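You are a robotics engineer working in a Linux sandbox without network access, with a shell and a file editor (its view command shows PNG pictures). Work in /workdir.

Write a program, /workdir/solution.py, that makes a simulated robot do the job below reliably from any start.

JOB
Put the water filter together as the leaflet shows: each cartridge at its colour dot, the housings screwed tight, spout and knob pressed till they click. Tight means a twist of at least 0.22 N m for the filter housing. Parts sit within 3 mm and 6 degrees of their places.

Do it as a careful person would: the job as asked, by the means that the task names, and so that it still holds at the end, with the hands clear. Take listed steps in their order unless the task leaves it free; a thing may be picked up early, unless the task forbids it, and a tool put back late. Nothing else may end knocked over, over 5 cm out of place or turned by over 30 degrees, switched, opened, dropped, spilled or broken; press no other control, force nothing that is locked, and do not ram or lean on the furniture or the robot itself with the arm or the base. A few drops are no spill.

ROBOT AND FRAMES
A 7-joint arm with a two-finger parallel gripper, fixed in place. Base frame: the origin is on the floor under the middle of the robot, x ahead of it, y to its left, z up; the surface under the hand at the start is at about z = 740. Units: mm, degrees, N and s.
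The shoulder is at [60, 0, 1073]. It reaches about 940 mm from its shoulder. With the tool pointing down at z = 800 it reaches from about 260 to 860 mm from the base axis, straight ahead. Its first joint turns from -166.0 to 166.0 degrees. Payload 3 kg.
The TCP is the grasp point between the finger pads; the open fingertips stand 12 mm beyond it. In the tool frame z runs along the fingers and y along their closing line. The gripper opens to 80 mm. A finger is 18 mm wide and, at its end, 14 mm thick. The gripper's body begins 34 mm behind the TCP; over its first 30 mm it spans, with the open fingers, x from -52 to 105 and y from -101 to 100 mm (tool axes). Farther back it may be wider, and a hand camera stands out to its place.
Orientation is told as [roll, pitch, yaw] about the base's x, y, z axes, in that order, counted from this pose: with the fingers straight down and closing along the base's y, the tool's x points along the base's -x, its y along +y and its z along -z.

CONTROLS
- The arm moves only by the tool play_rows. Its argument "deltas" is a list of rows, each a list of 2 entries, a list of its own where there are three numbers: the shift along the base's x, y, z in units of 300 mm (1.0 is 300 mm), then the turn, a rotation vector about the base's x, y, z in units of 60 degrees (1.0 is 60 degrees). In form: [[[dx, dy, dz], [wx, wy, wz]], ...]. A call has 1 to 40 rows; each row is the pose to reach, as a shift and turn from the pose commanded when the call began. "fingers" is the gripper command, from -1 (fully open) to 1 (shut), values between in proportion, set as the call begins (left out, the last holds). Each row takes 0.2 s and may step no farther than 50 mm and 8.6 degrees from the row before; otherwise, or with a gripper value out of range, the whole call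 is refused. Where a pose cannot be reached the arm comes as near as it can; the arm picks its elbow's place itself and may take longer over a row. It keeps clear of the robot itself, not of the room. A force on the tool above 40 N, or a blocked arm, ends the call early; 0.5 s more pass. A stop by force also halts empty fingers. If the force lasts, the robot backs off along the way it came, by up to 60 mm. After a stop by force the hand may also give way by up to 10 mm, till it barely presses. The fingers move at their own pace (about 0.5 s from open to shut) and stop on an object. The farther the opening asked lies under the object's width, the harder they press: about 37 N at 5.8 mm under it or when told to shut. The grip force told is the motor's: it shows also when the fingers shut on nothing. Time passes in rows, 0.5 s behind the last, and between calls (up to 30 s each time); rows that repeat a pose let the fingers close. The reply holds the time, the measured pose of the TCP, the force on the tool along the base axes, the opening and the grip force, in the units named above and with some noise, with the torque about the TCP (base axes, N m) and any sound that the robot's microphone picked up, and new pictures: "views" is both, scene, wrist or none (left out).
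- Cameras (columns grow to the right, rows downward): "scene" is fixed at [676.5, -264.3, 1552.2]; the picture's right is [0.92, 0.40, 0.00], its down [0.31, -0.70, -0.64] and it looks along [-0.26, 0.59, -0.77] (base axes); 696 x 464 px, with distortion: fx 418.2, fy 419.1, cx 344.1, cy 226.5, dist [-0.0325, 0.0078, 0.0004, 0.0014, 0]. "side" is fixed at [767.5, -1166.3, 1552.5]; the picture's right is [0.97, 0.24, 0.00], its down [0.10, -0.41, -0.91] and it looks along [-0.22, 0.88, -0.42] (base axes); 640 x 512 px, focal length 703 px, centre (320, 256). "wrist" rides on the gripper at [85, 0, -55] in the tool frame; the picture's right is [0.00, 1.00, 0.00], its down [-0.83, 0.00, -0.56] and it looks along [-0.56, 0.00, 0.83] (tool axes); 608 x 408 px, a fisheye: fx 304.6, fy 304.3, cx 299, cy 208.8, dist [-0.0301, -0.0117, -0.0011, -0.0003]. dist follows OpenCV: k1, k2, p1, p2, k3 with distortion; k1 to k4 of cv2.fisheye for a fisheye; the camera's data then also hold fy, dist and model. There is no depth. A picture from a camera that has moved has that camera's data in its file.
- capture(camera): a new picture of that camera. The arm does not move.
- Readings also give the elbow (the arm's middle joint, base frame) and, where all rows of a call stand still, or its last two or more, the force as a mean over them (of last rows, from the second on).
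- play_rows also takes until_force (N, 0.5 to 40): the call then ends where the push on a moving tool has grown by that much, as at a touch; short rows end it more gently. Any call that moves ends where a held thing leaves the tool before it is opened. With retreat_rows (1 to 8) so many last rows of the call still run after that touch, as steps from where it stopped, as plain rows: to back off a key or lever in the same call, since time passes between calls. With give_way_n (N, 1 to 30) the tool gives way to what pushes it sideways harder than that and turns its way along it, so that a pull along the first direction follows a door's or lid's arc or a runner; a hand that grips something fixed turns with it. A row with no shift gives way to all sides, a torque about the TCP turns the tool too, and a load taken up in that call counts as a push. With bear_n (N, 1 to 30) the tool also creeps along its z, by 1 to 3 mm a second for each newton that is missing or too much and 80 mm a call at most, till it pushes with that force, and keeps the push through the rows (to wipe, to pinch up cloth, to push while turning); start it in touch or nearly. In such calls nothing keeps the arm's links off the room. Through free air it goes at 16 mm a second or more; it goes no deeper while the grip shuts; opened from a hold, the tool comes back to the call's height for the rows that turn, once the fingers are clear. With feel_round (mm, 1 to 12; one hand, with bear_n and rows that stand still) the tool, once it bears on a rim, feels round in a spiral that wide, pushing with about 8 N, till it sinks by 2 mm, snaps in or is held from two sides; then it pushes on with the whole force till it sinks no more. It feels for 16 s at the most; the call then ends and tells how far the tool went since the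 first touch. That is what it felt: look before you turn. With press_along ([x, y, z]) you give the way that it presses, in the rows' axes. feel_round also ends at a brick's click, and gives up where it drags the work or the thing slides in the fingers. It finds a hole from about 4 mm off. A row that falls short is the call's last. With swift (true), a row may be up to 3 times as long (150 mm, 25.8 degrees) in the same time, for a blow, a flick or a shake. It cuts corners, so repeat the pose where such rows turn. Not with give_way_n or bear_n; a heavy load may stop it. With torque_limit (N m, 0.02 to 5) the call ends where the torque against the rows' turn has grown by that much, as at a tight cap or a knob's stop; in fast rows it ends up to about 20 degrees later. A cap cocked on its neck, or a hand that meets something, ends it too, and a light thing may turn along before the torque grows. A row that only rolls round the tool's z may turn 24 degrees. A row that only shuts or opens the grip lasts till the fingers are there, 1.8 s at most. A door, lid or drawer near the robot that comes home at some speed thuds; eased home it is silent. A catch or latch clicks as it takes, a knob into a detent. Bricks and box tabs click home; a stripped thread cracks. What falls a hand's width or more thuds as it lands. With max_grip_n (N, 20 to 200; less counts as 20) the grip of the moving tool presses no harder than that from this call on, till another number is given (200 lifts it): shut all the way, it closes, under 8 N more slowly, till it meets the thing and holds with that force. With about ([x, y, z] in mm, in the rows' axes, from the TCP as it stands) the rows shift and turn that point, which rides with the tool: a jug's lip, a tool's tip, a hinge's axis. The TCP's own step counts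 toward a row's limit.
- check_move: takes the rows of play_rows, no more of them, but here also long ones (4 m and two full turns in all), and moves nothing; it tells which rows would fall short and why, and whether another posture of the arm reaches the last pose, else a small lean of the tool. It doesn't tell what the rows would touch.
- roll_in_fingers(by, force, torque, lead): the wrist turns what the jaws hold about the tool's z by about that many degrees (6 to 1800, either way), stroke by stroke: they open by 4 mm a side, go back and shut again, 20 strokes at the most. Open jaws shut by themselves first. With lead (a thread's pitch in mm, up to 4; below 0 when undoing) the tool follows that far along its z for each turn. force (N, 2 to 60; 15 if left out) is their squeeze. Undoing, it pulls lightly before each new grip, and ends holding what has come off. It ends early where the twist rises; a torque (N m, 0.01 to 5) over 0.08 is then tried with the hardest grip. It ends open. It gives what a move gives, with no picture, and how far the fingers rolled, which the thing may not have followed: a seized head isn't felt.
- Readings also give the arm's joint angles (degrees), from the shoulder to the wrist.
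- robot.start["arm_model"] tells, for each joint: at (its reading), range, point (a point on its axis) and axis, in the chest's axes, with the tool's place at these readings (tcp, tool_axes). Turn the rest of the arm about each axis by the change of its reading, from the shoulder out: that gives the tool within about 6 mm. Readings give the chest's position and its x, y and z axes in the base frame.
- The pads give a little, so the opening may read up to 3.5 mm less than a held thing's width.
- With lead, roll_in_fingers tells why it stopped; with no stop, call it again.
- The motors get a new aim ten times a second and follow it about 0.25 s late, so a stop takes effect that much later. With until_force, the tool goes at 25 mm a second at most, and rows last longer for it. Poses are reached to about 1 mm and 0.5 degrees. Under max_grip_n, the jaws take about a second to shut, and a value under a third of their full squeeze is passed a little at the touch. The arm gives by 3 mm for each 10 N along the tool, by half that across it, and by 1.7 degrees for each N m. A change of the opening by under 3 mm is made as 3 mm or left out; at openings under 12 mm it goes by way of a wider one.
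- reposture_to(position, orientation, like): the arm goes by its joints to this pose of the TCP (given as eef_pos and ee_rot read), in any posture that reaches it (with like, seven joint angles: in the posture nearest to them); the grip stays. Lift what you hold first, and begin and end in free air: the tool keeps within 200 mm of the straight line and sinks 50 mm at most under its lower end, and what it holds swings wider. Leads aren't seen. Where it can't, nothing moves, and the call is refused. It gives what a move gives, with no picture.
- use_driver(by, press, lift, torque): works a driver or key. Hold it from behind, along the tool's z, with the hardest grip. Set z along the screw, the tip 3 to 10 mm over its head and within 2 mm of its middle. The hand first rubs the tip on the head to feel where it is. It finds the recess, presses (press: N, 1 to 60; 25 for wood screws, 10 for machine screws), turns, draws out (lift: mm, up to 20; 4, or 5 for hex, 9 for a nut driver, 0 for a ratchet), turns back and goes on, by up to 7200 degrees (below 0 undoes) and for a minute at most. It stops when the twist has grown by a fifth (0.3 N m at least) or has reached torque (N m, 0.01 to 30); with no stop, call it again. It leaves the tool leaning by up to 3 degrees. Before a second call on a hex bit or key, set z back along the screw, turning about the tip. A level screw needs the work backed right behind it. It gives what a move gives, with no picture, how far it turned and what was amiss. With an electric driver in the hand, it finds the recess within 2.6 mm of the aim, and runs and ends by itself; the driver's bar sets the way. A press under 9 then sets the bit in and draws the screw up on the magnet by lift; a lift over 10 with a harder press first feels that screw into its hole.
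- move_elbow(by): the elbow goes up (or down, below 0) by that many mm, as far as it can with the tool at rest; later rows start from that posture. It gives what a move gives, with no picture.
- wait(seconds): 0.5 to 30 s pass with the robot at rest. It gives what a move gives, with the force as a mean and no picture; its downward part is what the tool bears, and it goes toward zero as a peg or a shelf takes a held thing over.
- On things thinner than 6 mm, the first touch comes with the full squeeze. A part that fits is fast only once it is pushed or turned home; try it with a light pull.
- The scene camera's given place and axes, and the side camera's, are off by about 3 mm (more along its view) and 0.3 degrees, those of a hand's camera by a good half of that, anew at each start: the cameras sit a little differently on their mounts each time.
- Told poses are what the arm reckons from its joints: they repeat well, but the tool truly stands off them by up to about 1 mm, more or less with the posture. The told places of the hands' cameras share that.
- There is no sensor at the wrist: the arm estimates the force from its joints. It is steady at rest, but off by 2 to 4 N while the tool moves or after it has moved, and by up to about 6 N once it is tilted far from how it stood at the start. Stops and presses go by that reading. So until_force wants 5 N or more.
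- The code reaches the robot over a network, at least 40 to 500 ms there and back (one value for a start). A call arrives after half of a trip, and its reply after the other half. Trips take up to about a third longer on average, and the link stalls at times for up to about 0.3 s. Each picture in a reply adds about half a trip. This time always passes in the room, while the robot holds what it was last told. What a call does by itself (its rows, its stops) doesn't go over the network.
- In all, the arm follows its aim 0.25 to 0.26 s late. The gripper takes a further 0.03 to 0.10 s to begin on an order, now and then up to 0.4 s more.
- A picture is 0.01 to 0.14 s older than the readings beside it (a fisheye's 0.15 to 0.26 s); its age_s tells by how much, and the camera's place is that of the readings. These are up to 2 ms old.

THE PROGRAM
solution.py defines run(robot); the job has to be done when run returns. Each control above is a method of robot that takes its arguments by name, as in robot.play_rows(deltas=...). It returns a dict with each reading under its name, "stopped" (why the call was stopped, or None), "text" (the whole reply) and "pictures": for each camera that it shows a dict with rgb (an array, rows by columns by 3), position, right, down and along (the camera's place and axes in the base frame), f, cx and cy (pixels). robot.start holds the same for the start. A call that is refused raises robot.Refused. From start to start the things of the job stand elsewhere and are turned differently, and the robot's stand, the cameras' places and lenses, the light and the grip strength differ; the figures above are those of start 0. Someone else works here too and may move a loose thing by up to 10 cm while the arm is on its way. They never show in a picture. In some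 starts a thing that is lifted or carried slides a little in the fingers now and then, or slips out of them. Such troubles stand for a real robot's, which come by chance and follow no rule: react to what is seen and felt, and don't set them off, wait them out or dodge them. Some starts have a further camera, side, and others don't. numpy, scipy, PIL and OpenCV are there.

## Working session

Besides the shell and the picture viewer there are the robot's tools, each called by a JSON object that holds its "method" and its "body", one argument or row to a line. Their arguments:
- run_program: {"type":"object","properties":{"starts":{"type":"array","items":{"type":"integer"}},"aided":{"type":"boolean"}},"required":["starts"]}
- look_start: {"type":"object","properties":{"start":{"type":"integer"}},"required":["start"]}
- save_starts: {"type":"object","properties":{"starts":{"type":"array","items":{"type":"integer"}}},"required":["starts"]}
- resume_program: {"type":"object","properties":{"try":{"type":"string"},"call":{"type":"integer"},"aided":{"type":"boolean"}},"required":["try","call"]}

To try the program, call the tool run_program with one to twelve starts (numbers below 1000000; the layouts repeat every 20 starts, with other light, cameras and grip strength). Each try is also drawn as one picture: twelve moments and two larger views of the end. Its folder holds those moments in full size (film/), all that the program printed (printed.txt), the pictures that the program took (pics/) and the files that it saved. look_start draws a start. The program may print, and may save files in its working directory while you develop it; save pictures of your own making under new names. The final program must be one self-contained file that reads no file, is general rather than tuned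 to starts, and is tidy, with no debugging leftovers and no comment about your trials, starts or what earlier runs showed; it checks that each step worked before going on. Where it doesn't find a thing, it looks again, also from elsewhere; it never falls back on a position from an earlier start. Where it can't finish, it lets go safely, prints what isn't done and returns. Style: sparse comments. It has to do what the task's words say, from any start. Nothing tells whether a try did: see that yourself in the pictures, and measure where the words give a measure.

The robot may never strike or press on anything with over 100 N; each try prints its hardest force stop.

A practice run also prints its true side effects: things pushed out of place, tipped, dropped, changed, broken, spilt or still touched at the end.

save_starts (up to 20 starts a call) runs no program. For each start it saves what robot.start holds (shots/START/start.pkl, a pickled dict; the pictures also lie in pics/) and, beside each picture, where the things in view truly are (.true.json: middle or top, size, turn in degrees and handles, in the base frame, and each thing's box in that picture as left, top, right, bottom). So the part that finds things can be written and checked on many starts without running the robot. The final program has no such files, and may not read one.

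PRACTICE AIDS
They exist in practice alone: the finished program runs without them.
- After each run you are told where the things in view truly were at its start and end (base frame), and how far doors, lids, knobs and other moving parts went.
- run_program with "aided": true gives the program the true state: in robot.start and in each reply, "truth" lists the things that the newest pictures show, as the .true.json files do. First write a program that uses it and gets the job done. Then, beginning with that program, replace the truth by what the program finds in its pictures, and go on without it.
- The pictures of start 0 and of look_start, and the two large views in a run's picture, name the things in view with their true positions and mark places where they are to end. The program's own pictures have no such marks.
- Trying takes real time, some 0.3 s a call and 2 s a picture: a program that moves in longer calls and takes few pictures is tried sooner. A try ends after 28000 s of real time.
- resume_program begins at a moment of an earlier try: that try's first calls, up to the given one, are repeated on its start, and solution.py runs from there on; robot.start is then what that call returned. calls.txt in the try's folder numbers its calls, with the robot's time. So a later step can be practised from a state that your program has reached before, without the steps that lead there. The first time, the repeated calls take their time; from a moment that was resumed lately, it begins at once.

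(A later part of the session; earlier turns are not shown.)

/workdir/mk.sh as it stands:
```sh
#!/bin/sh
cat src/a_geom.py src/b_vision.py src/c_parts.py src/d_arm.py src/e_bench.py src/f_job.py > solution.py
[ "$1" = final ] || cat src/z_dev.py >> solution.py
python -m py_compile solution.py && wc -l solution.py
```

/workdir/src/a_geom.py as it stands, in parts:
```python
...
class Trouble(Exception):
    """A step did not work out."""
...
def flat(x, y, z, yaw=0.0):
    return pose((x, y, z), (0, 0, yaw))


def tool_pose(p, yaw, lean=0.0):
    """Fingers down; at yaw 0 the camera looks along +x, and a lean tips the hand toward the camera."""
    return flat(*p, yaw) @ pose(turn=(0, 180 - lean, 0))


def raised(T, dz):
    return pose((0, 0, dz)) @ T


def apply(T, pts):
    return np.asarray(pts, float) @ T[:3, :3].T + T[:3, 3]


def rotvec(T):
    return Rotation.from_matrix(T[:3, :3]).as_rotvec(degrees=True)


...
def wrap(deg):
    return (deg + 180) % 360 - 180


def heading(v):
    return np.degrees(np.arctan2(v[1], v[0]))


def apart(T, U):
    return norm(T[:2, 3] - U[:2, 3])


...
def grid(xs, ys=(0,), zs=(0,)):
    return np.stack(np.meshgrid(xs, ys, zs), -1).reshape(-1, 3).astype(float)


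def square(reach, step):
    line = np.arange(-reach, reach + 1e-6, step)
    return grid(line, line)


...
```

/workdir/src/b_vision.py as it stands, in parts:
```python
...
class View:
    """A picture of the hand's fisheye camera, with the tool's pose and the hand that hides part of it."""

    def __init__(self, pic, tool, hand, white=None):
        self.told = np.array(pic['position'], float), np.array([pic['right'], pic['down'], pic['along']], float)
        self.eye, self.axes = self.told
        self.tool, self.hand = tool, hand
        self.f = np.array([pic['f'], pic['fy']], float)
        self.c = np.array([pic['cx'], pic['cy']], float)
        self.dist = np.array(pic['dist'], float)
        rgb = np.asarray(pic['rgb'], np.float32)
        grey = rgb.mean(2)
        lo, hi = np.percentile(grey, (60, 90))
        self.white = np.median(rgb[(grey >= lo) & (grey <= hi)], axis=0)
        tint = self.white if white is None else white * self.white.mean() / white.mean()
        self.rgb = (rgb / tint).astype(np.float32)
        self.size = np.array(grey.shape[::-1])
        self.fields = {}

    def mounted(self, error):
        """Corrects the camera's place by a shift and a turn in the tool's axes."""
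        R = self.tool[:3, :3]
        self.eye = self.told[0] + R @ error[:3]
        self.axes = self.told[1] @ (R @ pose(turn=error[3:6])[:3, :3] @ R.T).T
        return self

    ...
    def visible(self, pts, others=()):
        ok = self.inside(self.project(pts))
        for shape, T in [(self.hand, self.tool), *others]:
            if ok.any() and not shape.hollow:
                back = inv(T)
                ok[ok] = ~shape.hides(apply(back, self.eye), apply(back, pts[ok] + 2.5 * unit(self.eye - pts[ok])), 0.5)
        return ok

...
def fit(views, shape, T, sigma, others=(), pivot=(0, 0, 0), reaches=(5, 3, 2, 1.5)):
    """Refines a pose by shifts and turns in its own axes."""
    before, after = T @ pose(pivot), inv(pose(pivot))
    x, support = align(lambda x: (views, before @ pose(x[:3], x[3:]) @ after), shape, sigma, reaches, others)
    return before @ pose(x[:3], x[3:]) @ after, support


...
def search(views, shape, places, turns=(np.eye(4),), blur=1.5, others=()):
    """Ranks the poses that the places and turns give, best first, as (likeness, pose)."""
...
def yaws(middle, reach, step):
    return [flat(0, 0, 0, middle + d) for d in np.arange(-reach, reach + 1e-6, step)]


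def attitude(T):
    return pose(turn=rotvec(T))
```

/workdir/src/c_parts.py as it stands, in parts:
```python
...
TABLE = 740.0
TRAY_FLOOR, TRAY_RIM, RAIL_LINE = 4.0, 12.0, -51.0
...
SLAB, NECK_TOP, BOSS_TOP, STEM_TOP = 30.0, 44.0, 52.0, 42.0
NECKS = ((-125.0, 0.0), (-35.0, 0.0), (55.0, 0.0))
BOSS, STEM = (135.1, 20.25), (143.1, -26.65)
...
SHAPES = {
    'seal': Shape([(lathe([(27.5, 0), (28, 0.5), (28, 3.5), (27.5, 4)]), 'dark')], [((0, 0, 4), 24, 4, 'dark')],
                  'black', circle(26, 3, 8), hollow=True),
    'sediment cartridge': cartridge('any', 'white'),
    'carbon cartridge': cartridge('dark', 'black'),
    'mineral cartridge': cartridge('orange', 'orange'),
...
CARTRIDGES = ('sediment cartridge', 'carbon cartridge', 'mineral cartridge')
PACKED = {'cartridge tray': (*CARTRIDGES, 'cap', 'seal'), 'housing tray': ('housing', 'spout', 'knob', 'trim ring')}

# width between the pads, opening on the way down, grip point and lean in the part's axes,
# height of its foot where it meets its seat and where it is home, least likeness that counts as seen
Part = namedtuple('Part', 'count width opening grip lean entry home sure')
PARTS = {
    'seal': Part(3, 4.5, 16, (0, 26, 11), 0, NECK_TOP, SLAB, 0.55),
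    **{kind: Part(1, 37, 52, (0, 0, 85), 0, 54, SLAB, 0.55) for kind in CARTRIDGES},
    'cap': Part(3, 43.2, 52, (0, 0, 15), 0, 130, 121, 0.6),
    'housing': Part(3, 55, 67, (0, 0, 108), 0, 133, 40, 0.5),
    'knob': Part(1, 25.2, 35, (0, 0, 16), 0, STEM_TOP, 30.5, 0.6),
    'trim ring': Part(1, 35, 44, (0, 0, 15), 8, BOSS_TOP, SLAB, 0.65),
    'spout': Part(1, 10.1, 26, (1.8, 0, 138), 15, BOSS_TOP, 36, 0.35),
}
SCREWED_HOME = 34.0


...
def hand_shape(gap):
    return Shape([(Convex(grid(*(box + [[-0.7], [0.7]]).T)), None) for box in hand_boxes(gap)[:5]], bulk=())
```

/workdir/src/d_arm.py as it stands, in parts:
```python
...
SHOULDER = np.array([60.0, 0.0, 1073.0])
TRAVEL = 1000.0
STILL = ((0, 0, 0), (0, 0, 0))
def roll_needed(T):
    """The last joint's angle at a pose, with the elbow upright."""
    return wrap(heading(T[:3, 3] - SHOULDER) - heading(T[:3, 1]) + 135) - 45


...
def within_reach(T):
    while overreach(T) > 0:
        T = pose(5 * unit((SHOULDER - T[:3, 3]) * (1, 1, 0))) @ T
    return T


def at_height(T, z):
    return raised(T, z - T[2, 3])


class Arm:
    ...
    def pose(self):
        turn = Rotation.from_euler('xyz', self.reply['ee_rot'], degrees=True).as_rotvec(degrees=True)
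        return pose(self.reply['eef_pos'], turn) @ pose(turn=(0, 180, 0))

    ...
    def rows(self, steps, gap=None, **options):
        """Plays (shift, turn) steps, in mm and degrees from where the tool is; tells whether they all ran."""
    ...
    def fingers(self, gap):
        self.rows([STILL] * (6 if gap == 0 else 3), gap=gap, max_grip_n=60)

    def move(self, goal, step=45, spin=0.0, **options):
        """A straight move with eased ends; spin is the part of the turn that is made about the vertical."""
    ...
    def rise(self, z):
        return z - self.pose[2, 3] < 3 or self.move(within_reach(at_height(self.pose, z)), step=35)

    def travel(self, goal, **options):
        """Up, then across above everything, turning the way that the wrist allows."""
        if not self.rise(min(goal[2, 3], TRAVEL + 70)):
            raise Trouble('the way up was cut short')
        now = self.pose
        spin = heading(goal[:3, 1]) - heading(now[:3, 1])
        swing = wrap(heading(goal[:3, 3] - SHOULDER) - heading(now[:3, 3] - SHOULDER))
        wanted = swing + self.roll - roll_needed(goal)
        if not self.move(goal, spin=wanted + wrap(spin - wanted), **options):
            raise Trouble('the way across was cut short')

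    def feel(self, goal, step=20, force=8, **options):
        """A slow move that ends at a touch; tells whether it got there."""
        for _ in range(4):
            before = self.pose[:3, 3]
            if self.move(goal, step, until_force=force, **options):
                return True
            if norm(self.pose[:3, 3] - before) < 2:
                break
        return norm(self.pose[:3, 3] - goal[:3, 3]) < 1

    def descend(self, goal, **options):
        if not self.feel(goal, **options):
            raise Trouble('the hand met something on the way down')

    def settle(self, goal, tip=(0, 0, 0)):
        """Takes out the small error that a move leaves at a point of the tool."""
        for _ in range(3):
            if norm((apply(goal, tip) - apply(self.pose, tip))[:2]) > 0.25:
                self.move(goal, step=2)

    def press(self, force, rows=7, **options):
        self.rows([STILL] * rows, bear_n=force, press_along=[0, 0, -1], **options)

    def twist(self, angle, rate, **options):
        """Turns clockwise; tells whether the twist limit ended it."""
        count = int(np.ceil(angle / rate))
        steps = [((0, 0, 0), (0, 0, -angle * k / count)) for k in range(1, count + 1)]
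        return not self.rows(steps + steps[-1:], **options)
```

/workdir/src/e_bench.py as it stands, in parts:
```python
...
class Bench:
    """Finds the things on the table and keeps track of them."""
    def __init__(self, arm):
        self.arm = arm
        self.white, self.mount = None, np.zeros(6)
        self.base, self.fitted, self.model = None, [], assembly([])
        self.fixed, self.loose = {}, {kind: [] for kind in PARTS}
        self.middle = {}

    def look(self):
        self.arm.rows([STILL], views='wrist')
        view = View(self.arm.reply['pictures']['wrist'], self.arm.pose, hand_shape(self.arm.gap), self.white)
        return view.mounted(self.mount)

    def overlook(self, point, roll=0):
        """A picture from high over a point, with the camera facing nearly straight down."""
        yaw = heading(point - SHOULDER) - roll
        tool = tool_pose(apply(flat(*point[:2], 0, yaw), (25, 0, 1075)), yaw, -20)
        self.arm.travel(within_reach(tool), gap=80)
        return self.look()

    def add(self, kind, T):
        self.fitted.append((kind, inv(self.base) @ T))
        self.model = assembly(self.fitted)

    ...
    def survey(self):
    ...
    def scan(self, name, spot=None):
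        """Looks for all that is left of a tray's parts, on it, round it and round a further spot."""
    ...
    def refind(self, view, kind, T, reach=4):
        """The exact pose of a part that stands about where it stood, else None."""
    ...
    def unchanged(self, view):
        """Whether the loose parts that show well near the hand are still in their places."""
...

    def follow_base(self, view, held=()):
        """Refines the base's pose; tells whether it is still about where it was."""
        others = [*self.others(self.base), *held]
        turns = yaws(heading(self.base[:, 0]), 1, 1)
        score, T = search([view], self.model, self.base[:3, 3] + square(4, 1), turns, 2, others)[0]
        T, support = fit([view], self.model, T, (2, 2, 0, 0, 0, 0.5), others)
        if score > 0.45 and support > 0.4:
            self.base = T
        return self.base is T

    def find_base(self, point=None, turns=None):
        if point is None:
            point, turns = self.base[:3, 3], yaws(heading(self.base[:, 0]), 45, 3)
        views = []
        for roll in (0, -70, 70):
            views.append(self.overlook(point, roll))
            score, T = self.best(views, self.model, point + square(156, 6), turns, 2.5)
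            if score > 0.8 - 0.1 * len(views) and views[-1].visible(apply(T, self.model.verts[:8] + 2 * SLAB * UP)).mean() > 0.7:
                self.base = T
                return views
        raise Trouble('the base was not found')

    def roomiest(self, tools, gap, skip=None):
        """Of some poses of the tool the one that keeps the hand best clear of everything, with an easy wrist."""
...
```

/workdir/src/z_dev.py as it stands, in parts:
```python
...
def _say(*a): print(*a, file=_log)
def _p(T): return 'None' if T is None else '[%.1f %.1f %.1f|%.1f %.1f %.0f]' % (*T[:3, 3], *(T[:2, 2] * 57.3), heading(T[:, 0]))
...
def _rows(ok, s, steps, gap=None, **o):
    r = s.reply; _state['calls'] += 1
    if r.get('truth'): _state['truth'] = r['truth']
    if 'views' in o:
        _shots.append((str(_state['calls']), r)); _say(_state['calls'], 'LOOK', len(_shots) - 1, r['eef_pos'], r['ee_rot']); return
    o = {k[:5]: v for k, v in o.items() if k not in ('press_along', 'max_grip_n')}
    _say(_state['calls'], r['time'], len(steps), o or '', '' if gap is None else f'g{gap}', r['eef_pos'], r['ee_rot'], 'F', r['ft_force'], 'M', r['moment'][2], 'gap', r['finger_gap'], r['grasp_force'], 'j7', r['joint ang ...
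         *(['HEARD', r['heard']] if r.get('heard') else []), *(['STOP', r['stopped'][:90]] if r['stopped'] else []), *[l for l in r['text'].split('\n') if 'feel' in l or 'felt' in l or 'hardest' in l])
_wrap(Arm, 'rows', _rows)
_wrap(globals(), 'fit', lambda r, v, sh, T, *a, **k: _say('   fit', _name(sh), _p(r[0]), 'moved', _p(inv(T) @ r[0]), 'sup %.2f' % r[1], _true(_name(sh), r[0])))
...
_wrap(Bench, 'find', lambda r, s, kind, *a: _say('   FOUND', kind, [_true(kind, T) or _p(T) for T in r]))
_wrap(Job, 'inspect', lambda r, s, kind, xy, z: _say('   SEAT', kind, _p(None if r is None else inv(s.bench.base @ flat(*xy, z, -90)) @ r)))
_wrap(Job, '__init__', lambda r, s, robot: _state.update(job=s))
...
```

View /workdir/tmp/a.jpg

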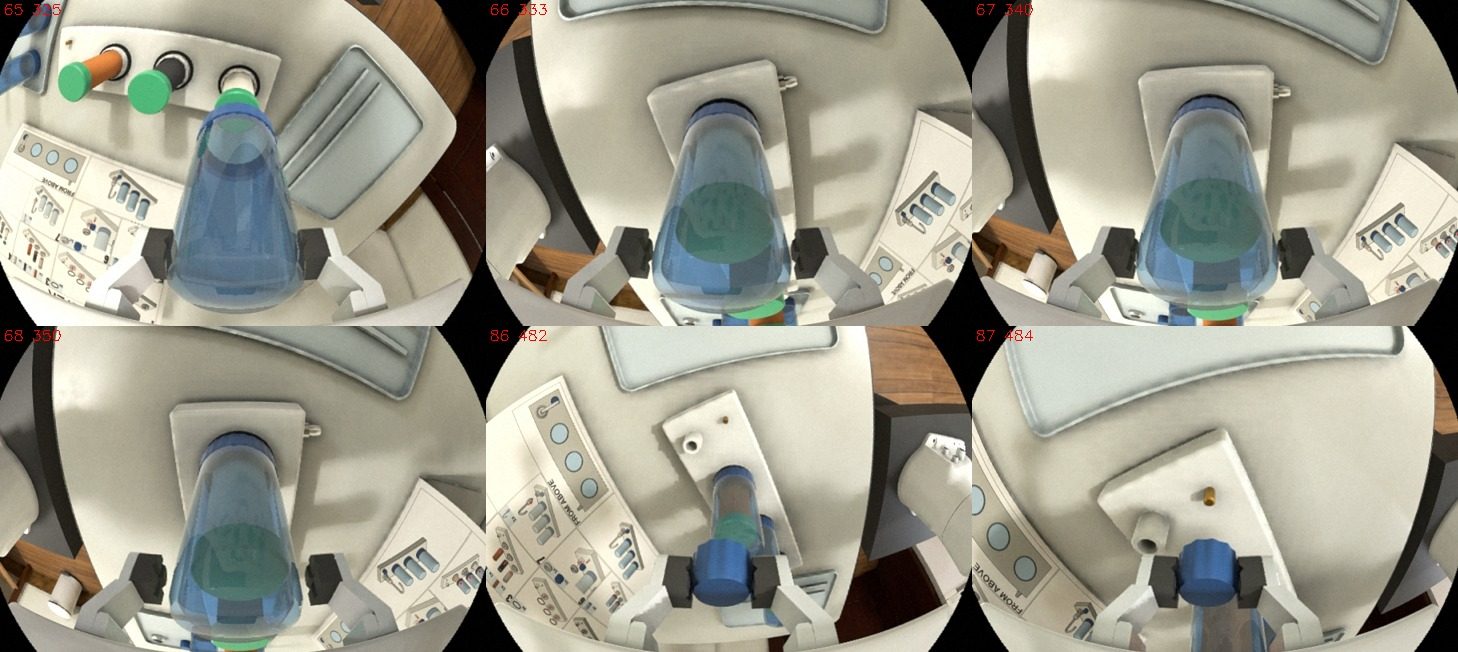

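```bash
cd /workdir; python - <<'E'
p='src/b_vision.py';s=open(p).read()
s=s.replace('''    def __init__(self, pic, tool, hand, white=None):''','''    def __init__(self, pic, tool, hand, load=(), white=None):''')
s=s.replace('''        self.tool, self.hand = tool, hand
''','''        self.tool, self.hand, self.load = tool, hand, load
''')
s=s.replace('''        for shape, T in [(self.hand, self.tool), *others]:''','''        for shape, T in [(self.hand, self.tool), *self.load, *others]:''')
s=s.replace('''with the tool's pose and the hand that hides part of it.''','''with the tool's pose, and the hand and its load that hide part of it.''')
open(p,'w').write(s)

p='src/c_parts.py';s=open(p).read()
a=s.index('# width between the pads');b=s.index('SCREWED_HOME')
s=s[:a]+'''# width between the pads, opening on the way down, grip point and lean in the part's axes,
# heights of its foot where it meets its seat, where it is surely in and where it is home, least likeness that counts
Part = namedtuple('Part', 'count width opening grip lean entry inside home sure')
PARTS = {
    'seal': Part(3, 4.5, 16, (0, 26, 11), 0, NECK_TOP, NECK_TOP, SLAB, 0.55),
    **{kind: Part(1, 36.5, 52, (0, 0, 85), 0, 54, 42, SLAB, 0.55) for kind in CARTRIDGES},
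    'cap': Part(3, 43, 52, (0, 0, 15), 0, 130, 127.5, 121, 0.6),
    'housing': Part(3, 54.5, 67, (0, 0, 108), 0, 133, 42, 34, 0.5),
    'knob': Part(1, 25.2, 35, (0, 0, 16), 0, STEM_TOP, 39, 30.5, 0.6),
    'trim ring': Part(1, 35, 44, (0, 0, 15), 8, BOSS_TOP, 48, SLAB, 0.65),
    'spout': Part(1, 10.1, 26, (1.8, 0, 138), 15, BOSS_TOP, 48, 36, 0.35),
}
THREAD_START = 40.0
'''+s[s.index('\n',b)+1:]
open(p,'w').write(s)

p='src/d_arm.py';s=open(p).read()
s=s.replace("norm((apply(goal, tip) - apply(self.pose, tip))[:2]) > 0.25","norm((apply(goal, tip) - apply(self.pose, tip))[:2]) > 0.4")
s=s.replace('''    def twist(self''','''    def push(self, z, most, click=False):
        """Bears down, harder only while nothing gives, till the tool rests at z or the part clicks."""
        force = 6
        while force <= most and not (click and self.clicked):
            before = self.pose[2, 3]
            self.press(force)
            if before - self.pose[2, 3] < 0.6:
                if force > 12 and not click and self.pose[2, 3] - z < 1:
                    break
                force += 4
        self.press(1, rows=4)

    def twist(self''')
s=s.replace('''        return not self.rows(steps + steps[-1:], **options)
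''','''        return not self.rows(steps + steps[-1:], **options)

    def nudge(self, angle):
        """Turns a little clockwise and tells the twist that it then holds at rest."""
        self.rows([((0, 0, 0), (0, 0, -angle))] * 5)
        return self.reply['moment'][2]
''')
open(p,'w').write(s)

p='src/e_bench.py';s=open(p).read()
s=s.replace('''        self.middle = {}

    def look(self):
        self.arm.rows([STILL], views='wrist')
        view = View(self.arm.reply['pictures']['wrist'], self.arm.pose, hand_shape(self.arm.gap), self.white)
        return view.mounted(self.mount)
''','''        self.middle = {}
        self.in_hand, self.held = None, None

    def look(self):
        arm = self.arm
        arm.rows([STILL], views='wrist')
        load = [(SHAPES[self.in_hand], arm.pose @ self.held)] if self.in_hand else []
        return View(arm.reply['pictures']['wrist'], arm.pose, hand_shape(arm.gap), load, self.white).mounted(self.mount)
''')
s=s.replace("self.arm.travel(within_reach(tool), gap=80)","self.arm.travel(within_reach(tool), gap=None if self.in_hand else 80)")
a=s.index('    def follow_base');b=s.index('    def find_base')
s=s[:a]+'''    def follow_base(self, view, xy):
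        """Refines the base's pose round one of its seats; tells whether it is still about where it was."""
        others = self.others(self.base)
        turns = [turn @ flat(-xy[0], -xy[1], 0) for turn in yaws(heading(self.base[:, 0]), 1, 1)]
        score, T = search([view], self.model, apply(self.base, (*xy, 0)) + square(4, 1), turns, 2, others)[0]
        T, support = fit([view], self.model, T, (2, 2, 0, 0, 0, 0.5), others, pivot=(*xy, 0))
        if score > 0.25 and support > 0.5:
            self.base = T
        return self.base is T

    def measure_held(self, view):
        """Follows the held part as it slides or swings between the pads."""
        shape, load, view.load = SHAPES[self.in_hand], view.load, ()
        turns = [attitude(view.tool) @ pose(turn=(0, swing, 0)) @ self.held for swing in range(-12, 13, 2)]
        places = apply(view.tool, grid(np.arange(-6, 6.1, 1), (0,), np.arange(-4, 14.1, 1)))
        starts = (view.tool @ self.held, search([view], shape, places, turns, 2.5)[0][1])
        sigma = (1.5, 1, 1.5, 0.5, 1, 0.5 * (self.in_hand == 'spout'))
        fits = [fit([view], shape, T, sigma, pivot=inv(self.held)[:3, 3]) for T in starts]
        T, support = fits[int(fits[1][1] > fits[0][1] + 0.05)]
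        if support < 0.4:
            raise Trouble(f'the {self.in_hand} does not sit well in the fingers')
        self.held, view.load = inv(view.tool) @ T, [(shape, T)]

'''+s[b:]
s=s.replace("shape, load, view.load = SHAPES[self.in_hand], view.load, ()","shape, view.load = SHAPES[self.in_hand], ()")
open(p,'w').write(s)
E
cat > src/f_job.py <<'E'


# ---------------------------------------------------------------- the work

HOVER = 35.0
CLEAR = 925.0
TIGHT = 0.5
PRESSING_GAP = {'seal': 50, 'trim ring': 25}


def tray_of(kind):
    return next(name for name, kinds in PACKED.items() if kind in kinds)


class Job:
    def __init__(self, robot):
        self.arm = Arm(robot)
        self.bench = Bench(self.arm)
        self.origin = None

    def grips(self, kind, T):
        part = PARTS[kind]
        if kind == 'spout':
            return [T @ tool_pose(part.grip, 180, part.lean)]
        x, y, z = part.grip
        z = max(z, 12.6) if T[2, 3] < TABLE + TRAY_RIM - 2 else z
        return [flat(*T[:3, 3], yaw) @ tool_pose((x, side * y, z), 0, part.lean)
                for yaw in range(0, 360, 5) for side in ((1, -1) if y else (1,))]

    def pick(self, kind):
        """Takes the nearest part of a kind."""
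        arm, bench, part, shape = self.arm, self.bench, PARTS[kind], SHAPES[kind]
        proud = max(0, shape.height - part.grip[2])
        for _ in range(4):
            if bench.loose[kind]:
                T = min(bench.loose[kind], key=lambda T: apart(T, pose(SHOULDER)))
                tool = bench.roomiest(self.grips(kind, T), part.opening, T)
                arm.travel(within_reach(at_height(tool, TRAVEL)), gap=80)
                if bench.unchanged(bench.look()):
                    arm.descend(raised(tool, proud + 35), gap=part.opening)
                    seen = bench.refind(bench.look(), kind, T, 6)
                    if seen is not None:
                        break
            bench.scan(tray_of(kind))
        else:
            raise Trouble(f'no {kind} was found')
        tool = seen @ inv(T) @ tool if kind == 'spout' else pose(seen[:3, 3] - T[:3, 3]) @ tool
        arm.descend(raised(tool, proud + 16))
        arm.descend(tool, step=4)
        arm.settle(tool)
        arm.fingers(0)
        if abs(arm.gap - part.width) > 3:
            raise Trouble(f'the fingers did not get the {kind}')
        bench.loose[kind] = [U for U in bench.loose[kind] if U is not T]
        self.origin = seen if kind == 'spout' else flat(*seen[:3, 3], heading(tool[:, 1]) - 90)
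        bench.in_hand, bench.held = kind, inv(arm.pose) @ self.origin
        if not arm.move(raised(arm.pose, 25), step=6):
            raise Trouble(f'the {kind} did not come up')

    def bring(self, kind, xy):
        """Carries the held part to just over its seat; gives the tool's pose that has it home."""
        arm, bench, part = self.arm, self.bench, PARTS[kind]
        for _ in range(3):
            turns = (-90,) if kind == 'spout' else range(0, 360, 5)
            tools = [bench.base @ flat(*xy, part.home, turn) @ inv(bench.held) for turn in turns]
            seat = inv(bench.base) @ bench.roomiest(tools, part.width + 8) @ bench.held
            hover = at_height(seat, part.entry + HOVER)
            if apart(arm.pose @ bench.held, bench.base @ seat) > 8:
                arm.travel(within_reach(at_height(bench.base @ seat @ inv(bench.held), max(TRAVEL, CLEAR + part.grip[2]))))
            for _ in range(3):
                view = bench.look()
                bench.measure_held(view)
                if not bench.follow_base(view, xy):
                    break
                tool = bench.base @ hover @ inv(bench.held)
                if abs(arm.pose[2, 3] - tool[2, 3]) < 25 and norm(rotvec(tool @ inv(arm.pose))) < 4:
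                    seat = bench.base @ seat
                    return (self.cartridge_top(view, xy, seat) if kind == 'cap' else seat) @ inv(bench.held)
                arm.descend(tool)
            bench.find_base()
        raise Trouble('the base could not be made out')

    def cartridge_top(self, view, xy, seat):
        """A cartridge may lean in its neck, so the cap goes where its top is seen."""
        kind, T = next((kind, T) for kind, T in self.bench.fitted if kind in CARTRIDGES and norm(T[:2, 3] - xy) < 10)
        T, support = fit([view], SHAPES[kind], self.bench.base @ T, (1, 1, 0.3, 1, 1, 0))
        return pose((apply(T, (0, 0, 100)) - seat[:3, 3]) * (1, 1, 0)) @ seat if support > 0.35 else seat

    def insert(self, kind, xy):
        """Lowers the held part into its seat; if it lands on a rim, looks again and then feels for the way in."""
        arm, bench, part = self.arm, self.bench, PARTS[kind]
        for attempt in range(4):
            home = self.bring(kind, xy)

            def at(foot):
                return raised(home, foot - part.home)

            arm.descend(at(part.entry + 5))
            arm.settle(at(part.entry + 5), bench.held[:3, 3])
            if kind == 'seal':
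                arm.move(at(part.entry + 2), step=1, until_force=6)
                return home
            if kind != 'housing' or (arm.feel(at(part.entry - 8), step=1.5) and arm.feel(at(NECK_TOP + 3), step=4)):
                arm.feel(at(THREAD_START + 1 if kind == 'housing' else part.home + 1), step=1.2, force=7)
            arm.press(7)
            if attempt and arm.pose[2, 3] > at(part.inside)[2, 3]:
                arm.press(10, feel_round=3)
            if arm.pose[2, 3] < at(part.inside)[2, 3]:
                return home
            arm.move(at(part.entry + HOVER), step=8)
        raise Trouble(f'the {kind} does not go onto its seat')

    def let_go(self):
        self.arm.fingers(PARTS[self.bench.in_hand].width + 9)
        self.bench.in_hand = None

    def push_down(self, kind, xy):
        """Presses a part that is on its seat home with the fingertips."""
        arm, bench, part, shape = self.arm, self.bench, PARTS[kind], SHAPES[kind]
        gap = PRESSING_GAP.get(kind, 0)
        tips = (*xy, part.home + shape.height)
        home = bench.roomiest([bench.base @ tool_pose(tips, yaw, part.lean) @ pose((0, 0, -12)) for yaw in range(0, 360, 5)], gap)
        start = raised(home, part.inside - part.home + 6)
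        arm.rise(start[2, 3] + 15)
        arm.swing(at_height(home, arm.pose[2, 3]), step=15, gap=gap or 3)
        arm.descend(start)
        arm.settle(start)
        arm.feel(raised(home, 1.5), step=1.5, force=6)
        arm.push(home[2, 3], 30, click=kind == 'knob')
        if not -2.5 < arm.pose[2, 3] - home[2, 3] < 2.5:
            raise Trouble(f'the {kind} does not go home')

    def regrip(self, xy):
        """Lets go of a housing on its thread, turns the wrist back and takes it by its middle again."""
        arm, bench = self.arm, self.bench
        housing = at_height(arm.pose @ bench.held, max((arm.pose @ bench.held)[2, 3], TABLE + PARTS['housing'].home))
        self.let_go()
        back = arm.roll + 170
        arm.move(tool_pose(arm.pose[:3, 3], heading(arm.pose[:, 1]) - 90 + back), spin=back)
        housing, support = fit([bench.look()], SHAPES['housing'], flat(*housing[:3, 3]), (2, 2, 0.5, 0, 0, 0), reaches=(9, 5, 3, 2))
        if support < 0.3:
            raise Trouble('the housing is not on its neck')
        arm.settle(tool_pose((*housing[:2, 3], arm.pose[2, 3]), heading(arm.pose[:, 1]) - 90))
        arm.fingers(0)
        bench.in_hand, bench.held = 'housing', inv(arm.pose) @ housing

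    def screw(self, xy):
        """Turns the held housing down its thread, stroke by stroke, till it holds the twist at rest."""
        arm = self.arm
        for _ in range(9):
            if arm.roll > 60:
                self.regrip(xy)
            if arm.twist(min(280, 95 - arm.roll), 8, bear_n=6, torque_limit=0.3):
                if any(arm.nudge(2) > TIGHT for _ in range(8)):
                    arm.nudge(-1)
                    return
        raise Trouble('the housing does not get tight')

    def inspect(self, kind, xy):
        """Looks at a seat from over it; gives the part's pose on the base, or None."""
        arm, bench, part, shape = self.arm, self.bench, PARTS[kind], SHAPES[kind]
        arm.rise(TABLE + part.home + shape.height + 55)
        view = bench.look()
        seat = bench.base @ flat(*xy, part.home, -90)
        others = [(SHAPES[k], bench.base @ T) for k, T in bench.fitted if norm(T[:2, 3] - xy) > 10]
        places = seat[:3, 3] + grid(np.arange(-6, 6.1, 1.5), np.arange(-6, 6.1, 1.5), np.arange(-3, 20))
        score, T = search([view], shape, places, [attitude(seat)], 2, others)[0]
        T, support = fit([view], shape, T, (1, 1, 1.5, 1, 1, 3 * (kind == 'spout')), others)
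        return inv(bench.base) @ T if score > 0.3 and support > 0.3 else None

    def install(self, kind, xy):
        arm, bench, part = self.arm, self.bench, PARTS[kind]
        self.pick(kind)
        arm.clicked = False
        home = self.insert(kind, xy)
        if kind == 'housing':
            self.screw(xy)
        elif kind != 'seal':
            arm.push(home[2, 3], 30 if kind == 'spout' else 18, click=kind in ('knob', 'spout'))
        self.let_go()
        if kind not in ('housing', 'spout', 'trim ring') and not (kind == 'knob' and arm.clicked):
            self.push_down(kind, xy)
        if self.inspect(kind, xy) is None:
            raise Trouble(f'the {kind} is not on its seat')
        bench.add(kind, bench.base @ flat(*xy, part.home, -90))

    def steps(self):
        yield from (('seal', xy) for xy in NECKS)
        yield from zip(self.bench.order, NECKS)
        yield from ((kind, xy) for kind in ('cap', 'housing') for xy in NECKS)
        yield from (('knob', STEM), ('trim ring', BOSS), ('spout', BOSS))


def run(robot):
    job = Job(robot)
    try:
        job.bench.survey()
        for kind, xy in job.steps():
            job.install(kind, xy)
        print('The water filter is put together.')
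    except Trouble as trouble:
        print('Not finished:', trouble)
    job.arm.rise(TRAVEL + 50)
E
python - <<'E'
p='/workdir/src/d_arm.py';s=open(p).read()
a=s.index('    def travel');b=s.index('    def feel')
s=s[:a]+'''    def swing(self, goal, **options):
        """A move that turns the way that the wrist allows."""
        now = self.pose
        spin = heading(goal[:3, 1]) - heading(now[:3, 1])
        wanted = wrap(heading(goal[:3, 3] - SHOULDER) - heading(now[:3, 3] - SHOULDER)) + self.roll - roll_needed(goal)
        if not self.move(goal, spin=wanted + wrap(spin - wanted), **options):
            raise Trouble('a move was cut short')

    def travel(self, goal, **options):
        """Up, then across above everything."""
        if not self.rise(min(goal[2, 3], TRAVEL + 70)):
            raise Trouble('the way up was cut short')
        self.swing(goal, **options)

'''+s[b:]
open(p,'w').write(s)
p='/workdir/src/z_dev.py';s=open(p).read()
s=s.replace("lambda r, s, kind, xy, z: _say('   SEAT', kind, _p(None if r is None else inv(s.bench.base @ flat(*xy, z, -90)) @ r))","lambda r, s, kind, xy: _say('   SEAT', kind, _p(None if r is None else inv(flat(*xy, PARTS[kind].home, -90)) @ r))")
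s=s.replace("*[l for l in r['text'].split('\\n') if 'feel' in l or 'felt' in l or 'hardest' in l]","*[l for l in r['text'].split('\\n') if 'feel' in l or 'felt' in l]")
s=s.replace("r['stopped'][:90]","r['stopped'].replace('stopped in ','').replace('the force on the tool changed by as much as was asked','touch').split(';')[0][:70]")
open(p,'w').write(s)
E
./mk.sh
```

```text
1080 solution.py
```

{"method": "run_program", "body": {
  "starts": [17,11],
  "aided": true
}}

```text
start 17: the program ran to its end; ended at 205 s after 75 calls; force stops 0; side effects: none; picture: runs/024_start17/film.png
truly, at the start (base frame, mm): water filter base middle [423.0, -31.0, 767.0], turned -78.0 degrees; housing seal middle [306.0, 264.0, 754.0], turned -6.0 degrees; sediment cartridge middle [501.0, 370.0, 794.0], turned -6.0 degrees; cartridge cap middle [358.0, 325.0, 750.0], turned -6.0 degrees; housing seal middle [397.0, 255.0, 754.0], turned -6.0 degrees; carbon cartridge middle [318.0, 388.0, 794.0], turned -6.0 degrees; cartridge cap middle [450.0, 316.0, 750.0], turned -6.0 degrees; housing seal middle [489.0, 245.0, 754.0], turned -6.0 degrees; mineral cartridge middle [410.0, 379.0, 794.0], turned -6.0 degrees; cartridge cap middle [518.0, 309.0, 750.0], turned -6.0 degrees; spout trim ring middle [290.0, -385.0, 750.0], turned 0.0 degrees; filter housing middle [303.0, -292.0, 805.0], turned 0.0 degrees; filter housing middle [395.0, -292.0, 805.0], turned 0.0 degrees; filter housing middle [487.0, -292.0, 805.0], turned 0.0 degrees; swivel spout middle [476.0, -390.0, 828.0], turned -90.0 degrees; valve knob middle [355.0, -385.0, 753.0], turned 0.0 degrees
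truly, at the end (base frame, mm): water filter base middle [422.0, -30.0, 767.0], turned -78.0 degrees; housing seal middle [389.0, 91.0, 772.0], turned -54.0 degrees; sediment cartridge middle [501.0, 370.0, 794.0], turned -6.0 degrees; cartridge cap middle [358.0, 325.0, 750.0], turned -6.0 degrees; housing seal middle [443.0, 111.0, 763.0], turned 176.0 degrees; carbon cartridge middle [318.0, 388.0, 794.0], turned -6.0 degrees; cartridge cap middle [450.0, 316.0, 750.0], turned -6.0 degrees; housing seal middle [489.0, 245.0, 754.0], turned -6.0 degrees; mineral cartridge middle [410.0, 379.0, 794.0], turned -6.0 degrees; cartridge cap middle [518.0, 309.0, 750.0], turned -6.0 degrees; spout trim ring middle [290.0, -385.0, 750.0], turned 0.0 degrees; filter housing middle [303.0, -292.0, 805.0], turned 0.0 degrees; filter housing middle [395.0, -292.0, 805.0], turned 0.0 degrees; filter housing middle [487.0, -292.0, 805.0], turned 0.0 degrees; swivel spout middle [476.0, -390.0, 828.0], turned -90.0 degrees; valve knob middle [355.0, -385.0, 753.0], turned 0.0 degrees
Not finished: a move was cut short
cpu 43 looks 21

start 11: the program ran to its end; ended at 292 s after 120 calls; force stops 0; side effects: none; picture: runs/024_start11/film.png
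truly, at the start (base frame, mm): water filter base middle [527.0, 337.0, 767.0], turned -42.0 degrees; housing seal middle [272.0, 460.0, 754.0], turned 43.0 degrees; sediment cartridge middle [320.0, 677.0, 794.0], turned 43.0 degrees; cartridge cap middle [260.0, 540.0, 750.0], turned 43.0 degrees; housing seal middle [339.0, 523.0, 754.0], turned 43.0 degrees; carbon cartridge middle [186.0, 551.0, 794.0], turned 43.0 degrees; cartridge cap middle [327.0, 603.0, 750.0], turned 43.0 degrees; housing seal middle [406.0, 586.0, 754.0], turned 43.0 degrees; mineral cartridge middle [253.0, 614.0, 794.0], turned 43.0 degrees; cartridge cap middle [377.0, 650.0, 750.0], turned 43.0 degrees; spout trim ring middle [689.0, 4.0, 750.0], turned 45.0 degrees; filter housing middle [633.0, 78.0, 805.0], turned 45.0 degrees; filter housing middle [698.0, 144.0, 805.0], turned 45.0 degrees; filter housing middle [763.0, 209.0, 805.0], turned 45.0 degrees; swivel spout middle [825.0, 132.0, 828.0], turned -45.0 degrees; valve knob middle [735.0, 49.0, 753.0], turned 45.0 degrees
truly, at the end (base frame, mm): water filter base middle [527.0, 338.0, 767.0], turned -41.0 degrees; housing seal middle [429.0, 415.0, 772.0], turned 71.0 degrees; sediment cartridge middle [323.0, 674.0, 794.0], turned 43.0 degrees; cartridge cap middle [263.0, 536.0, 750.0], turned 44.0 degrees; housing seal middle [495.0, 355.0, 779.0], turned 25.0 degrees; carbon cartridge middle [189.0, 548.0, 794.0], turned 43.0 degrees; cartridge cap middle [330.0, 599.0, 750.0], turned 44.0 degrees; housing seal middle [409.0, 583.0, 754.0], turned 44.0 degrees; mineral cartridge middle [255.0, 612.0, 794.0], turned 43.0 degrees; cartridge cap middle [380.0, 647.0, 750.0], turned 44.0 degrees; spout trim ring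 middle [689.0, 4.0, 750.0], turned 45.0 degrees; filter housing middle [633.0, 78.0, 805.0], turned 45.0 degrees; filter housing middle [698.0, 144.0, 805.0], turned 45.0 degrees; filter housing middle [763.0, 209.0, 805.0], turned 45.0 degrees; swivel spout middle [825.0, 132.0, 828.0], turned -45.0 degrees; valve knob middle [735.0, 49.0, 753.0], turned 45.0 degrees
Not finished: the hand met something on the way down
cpu 48 looks 26
```

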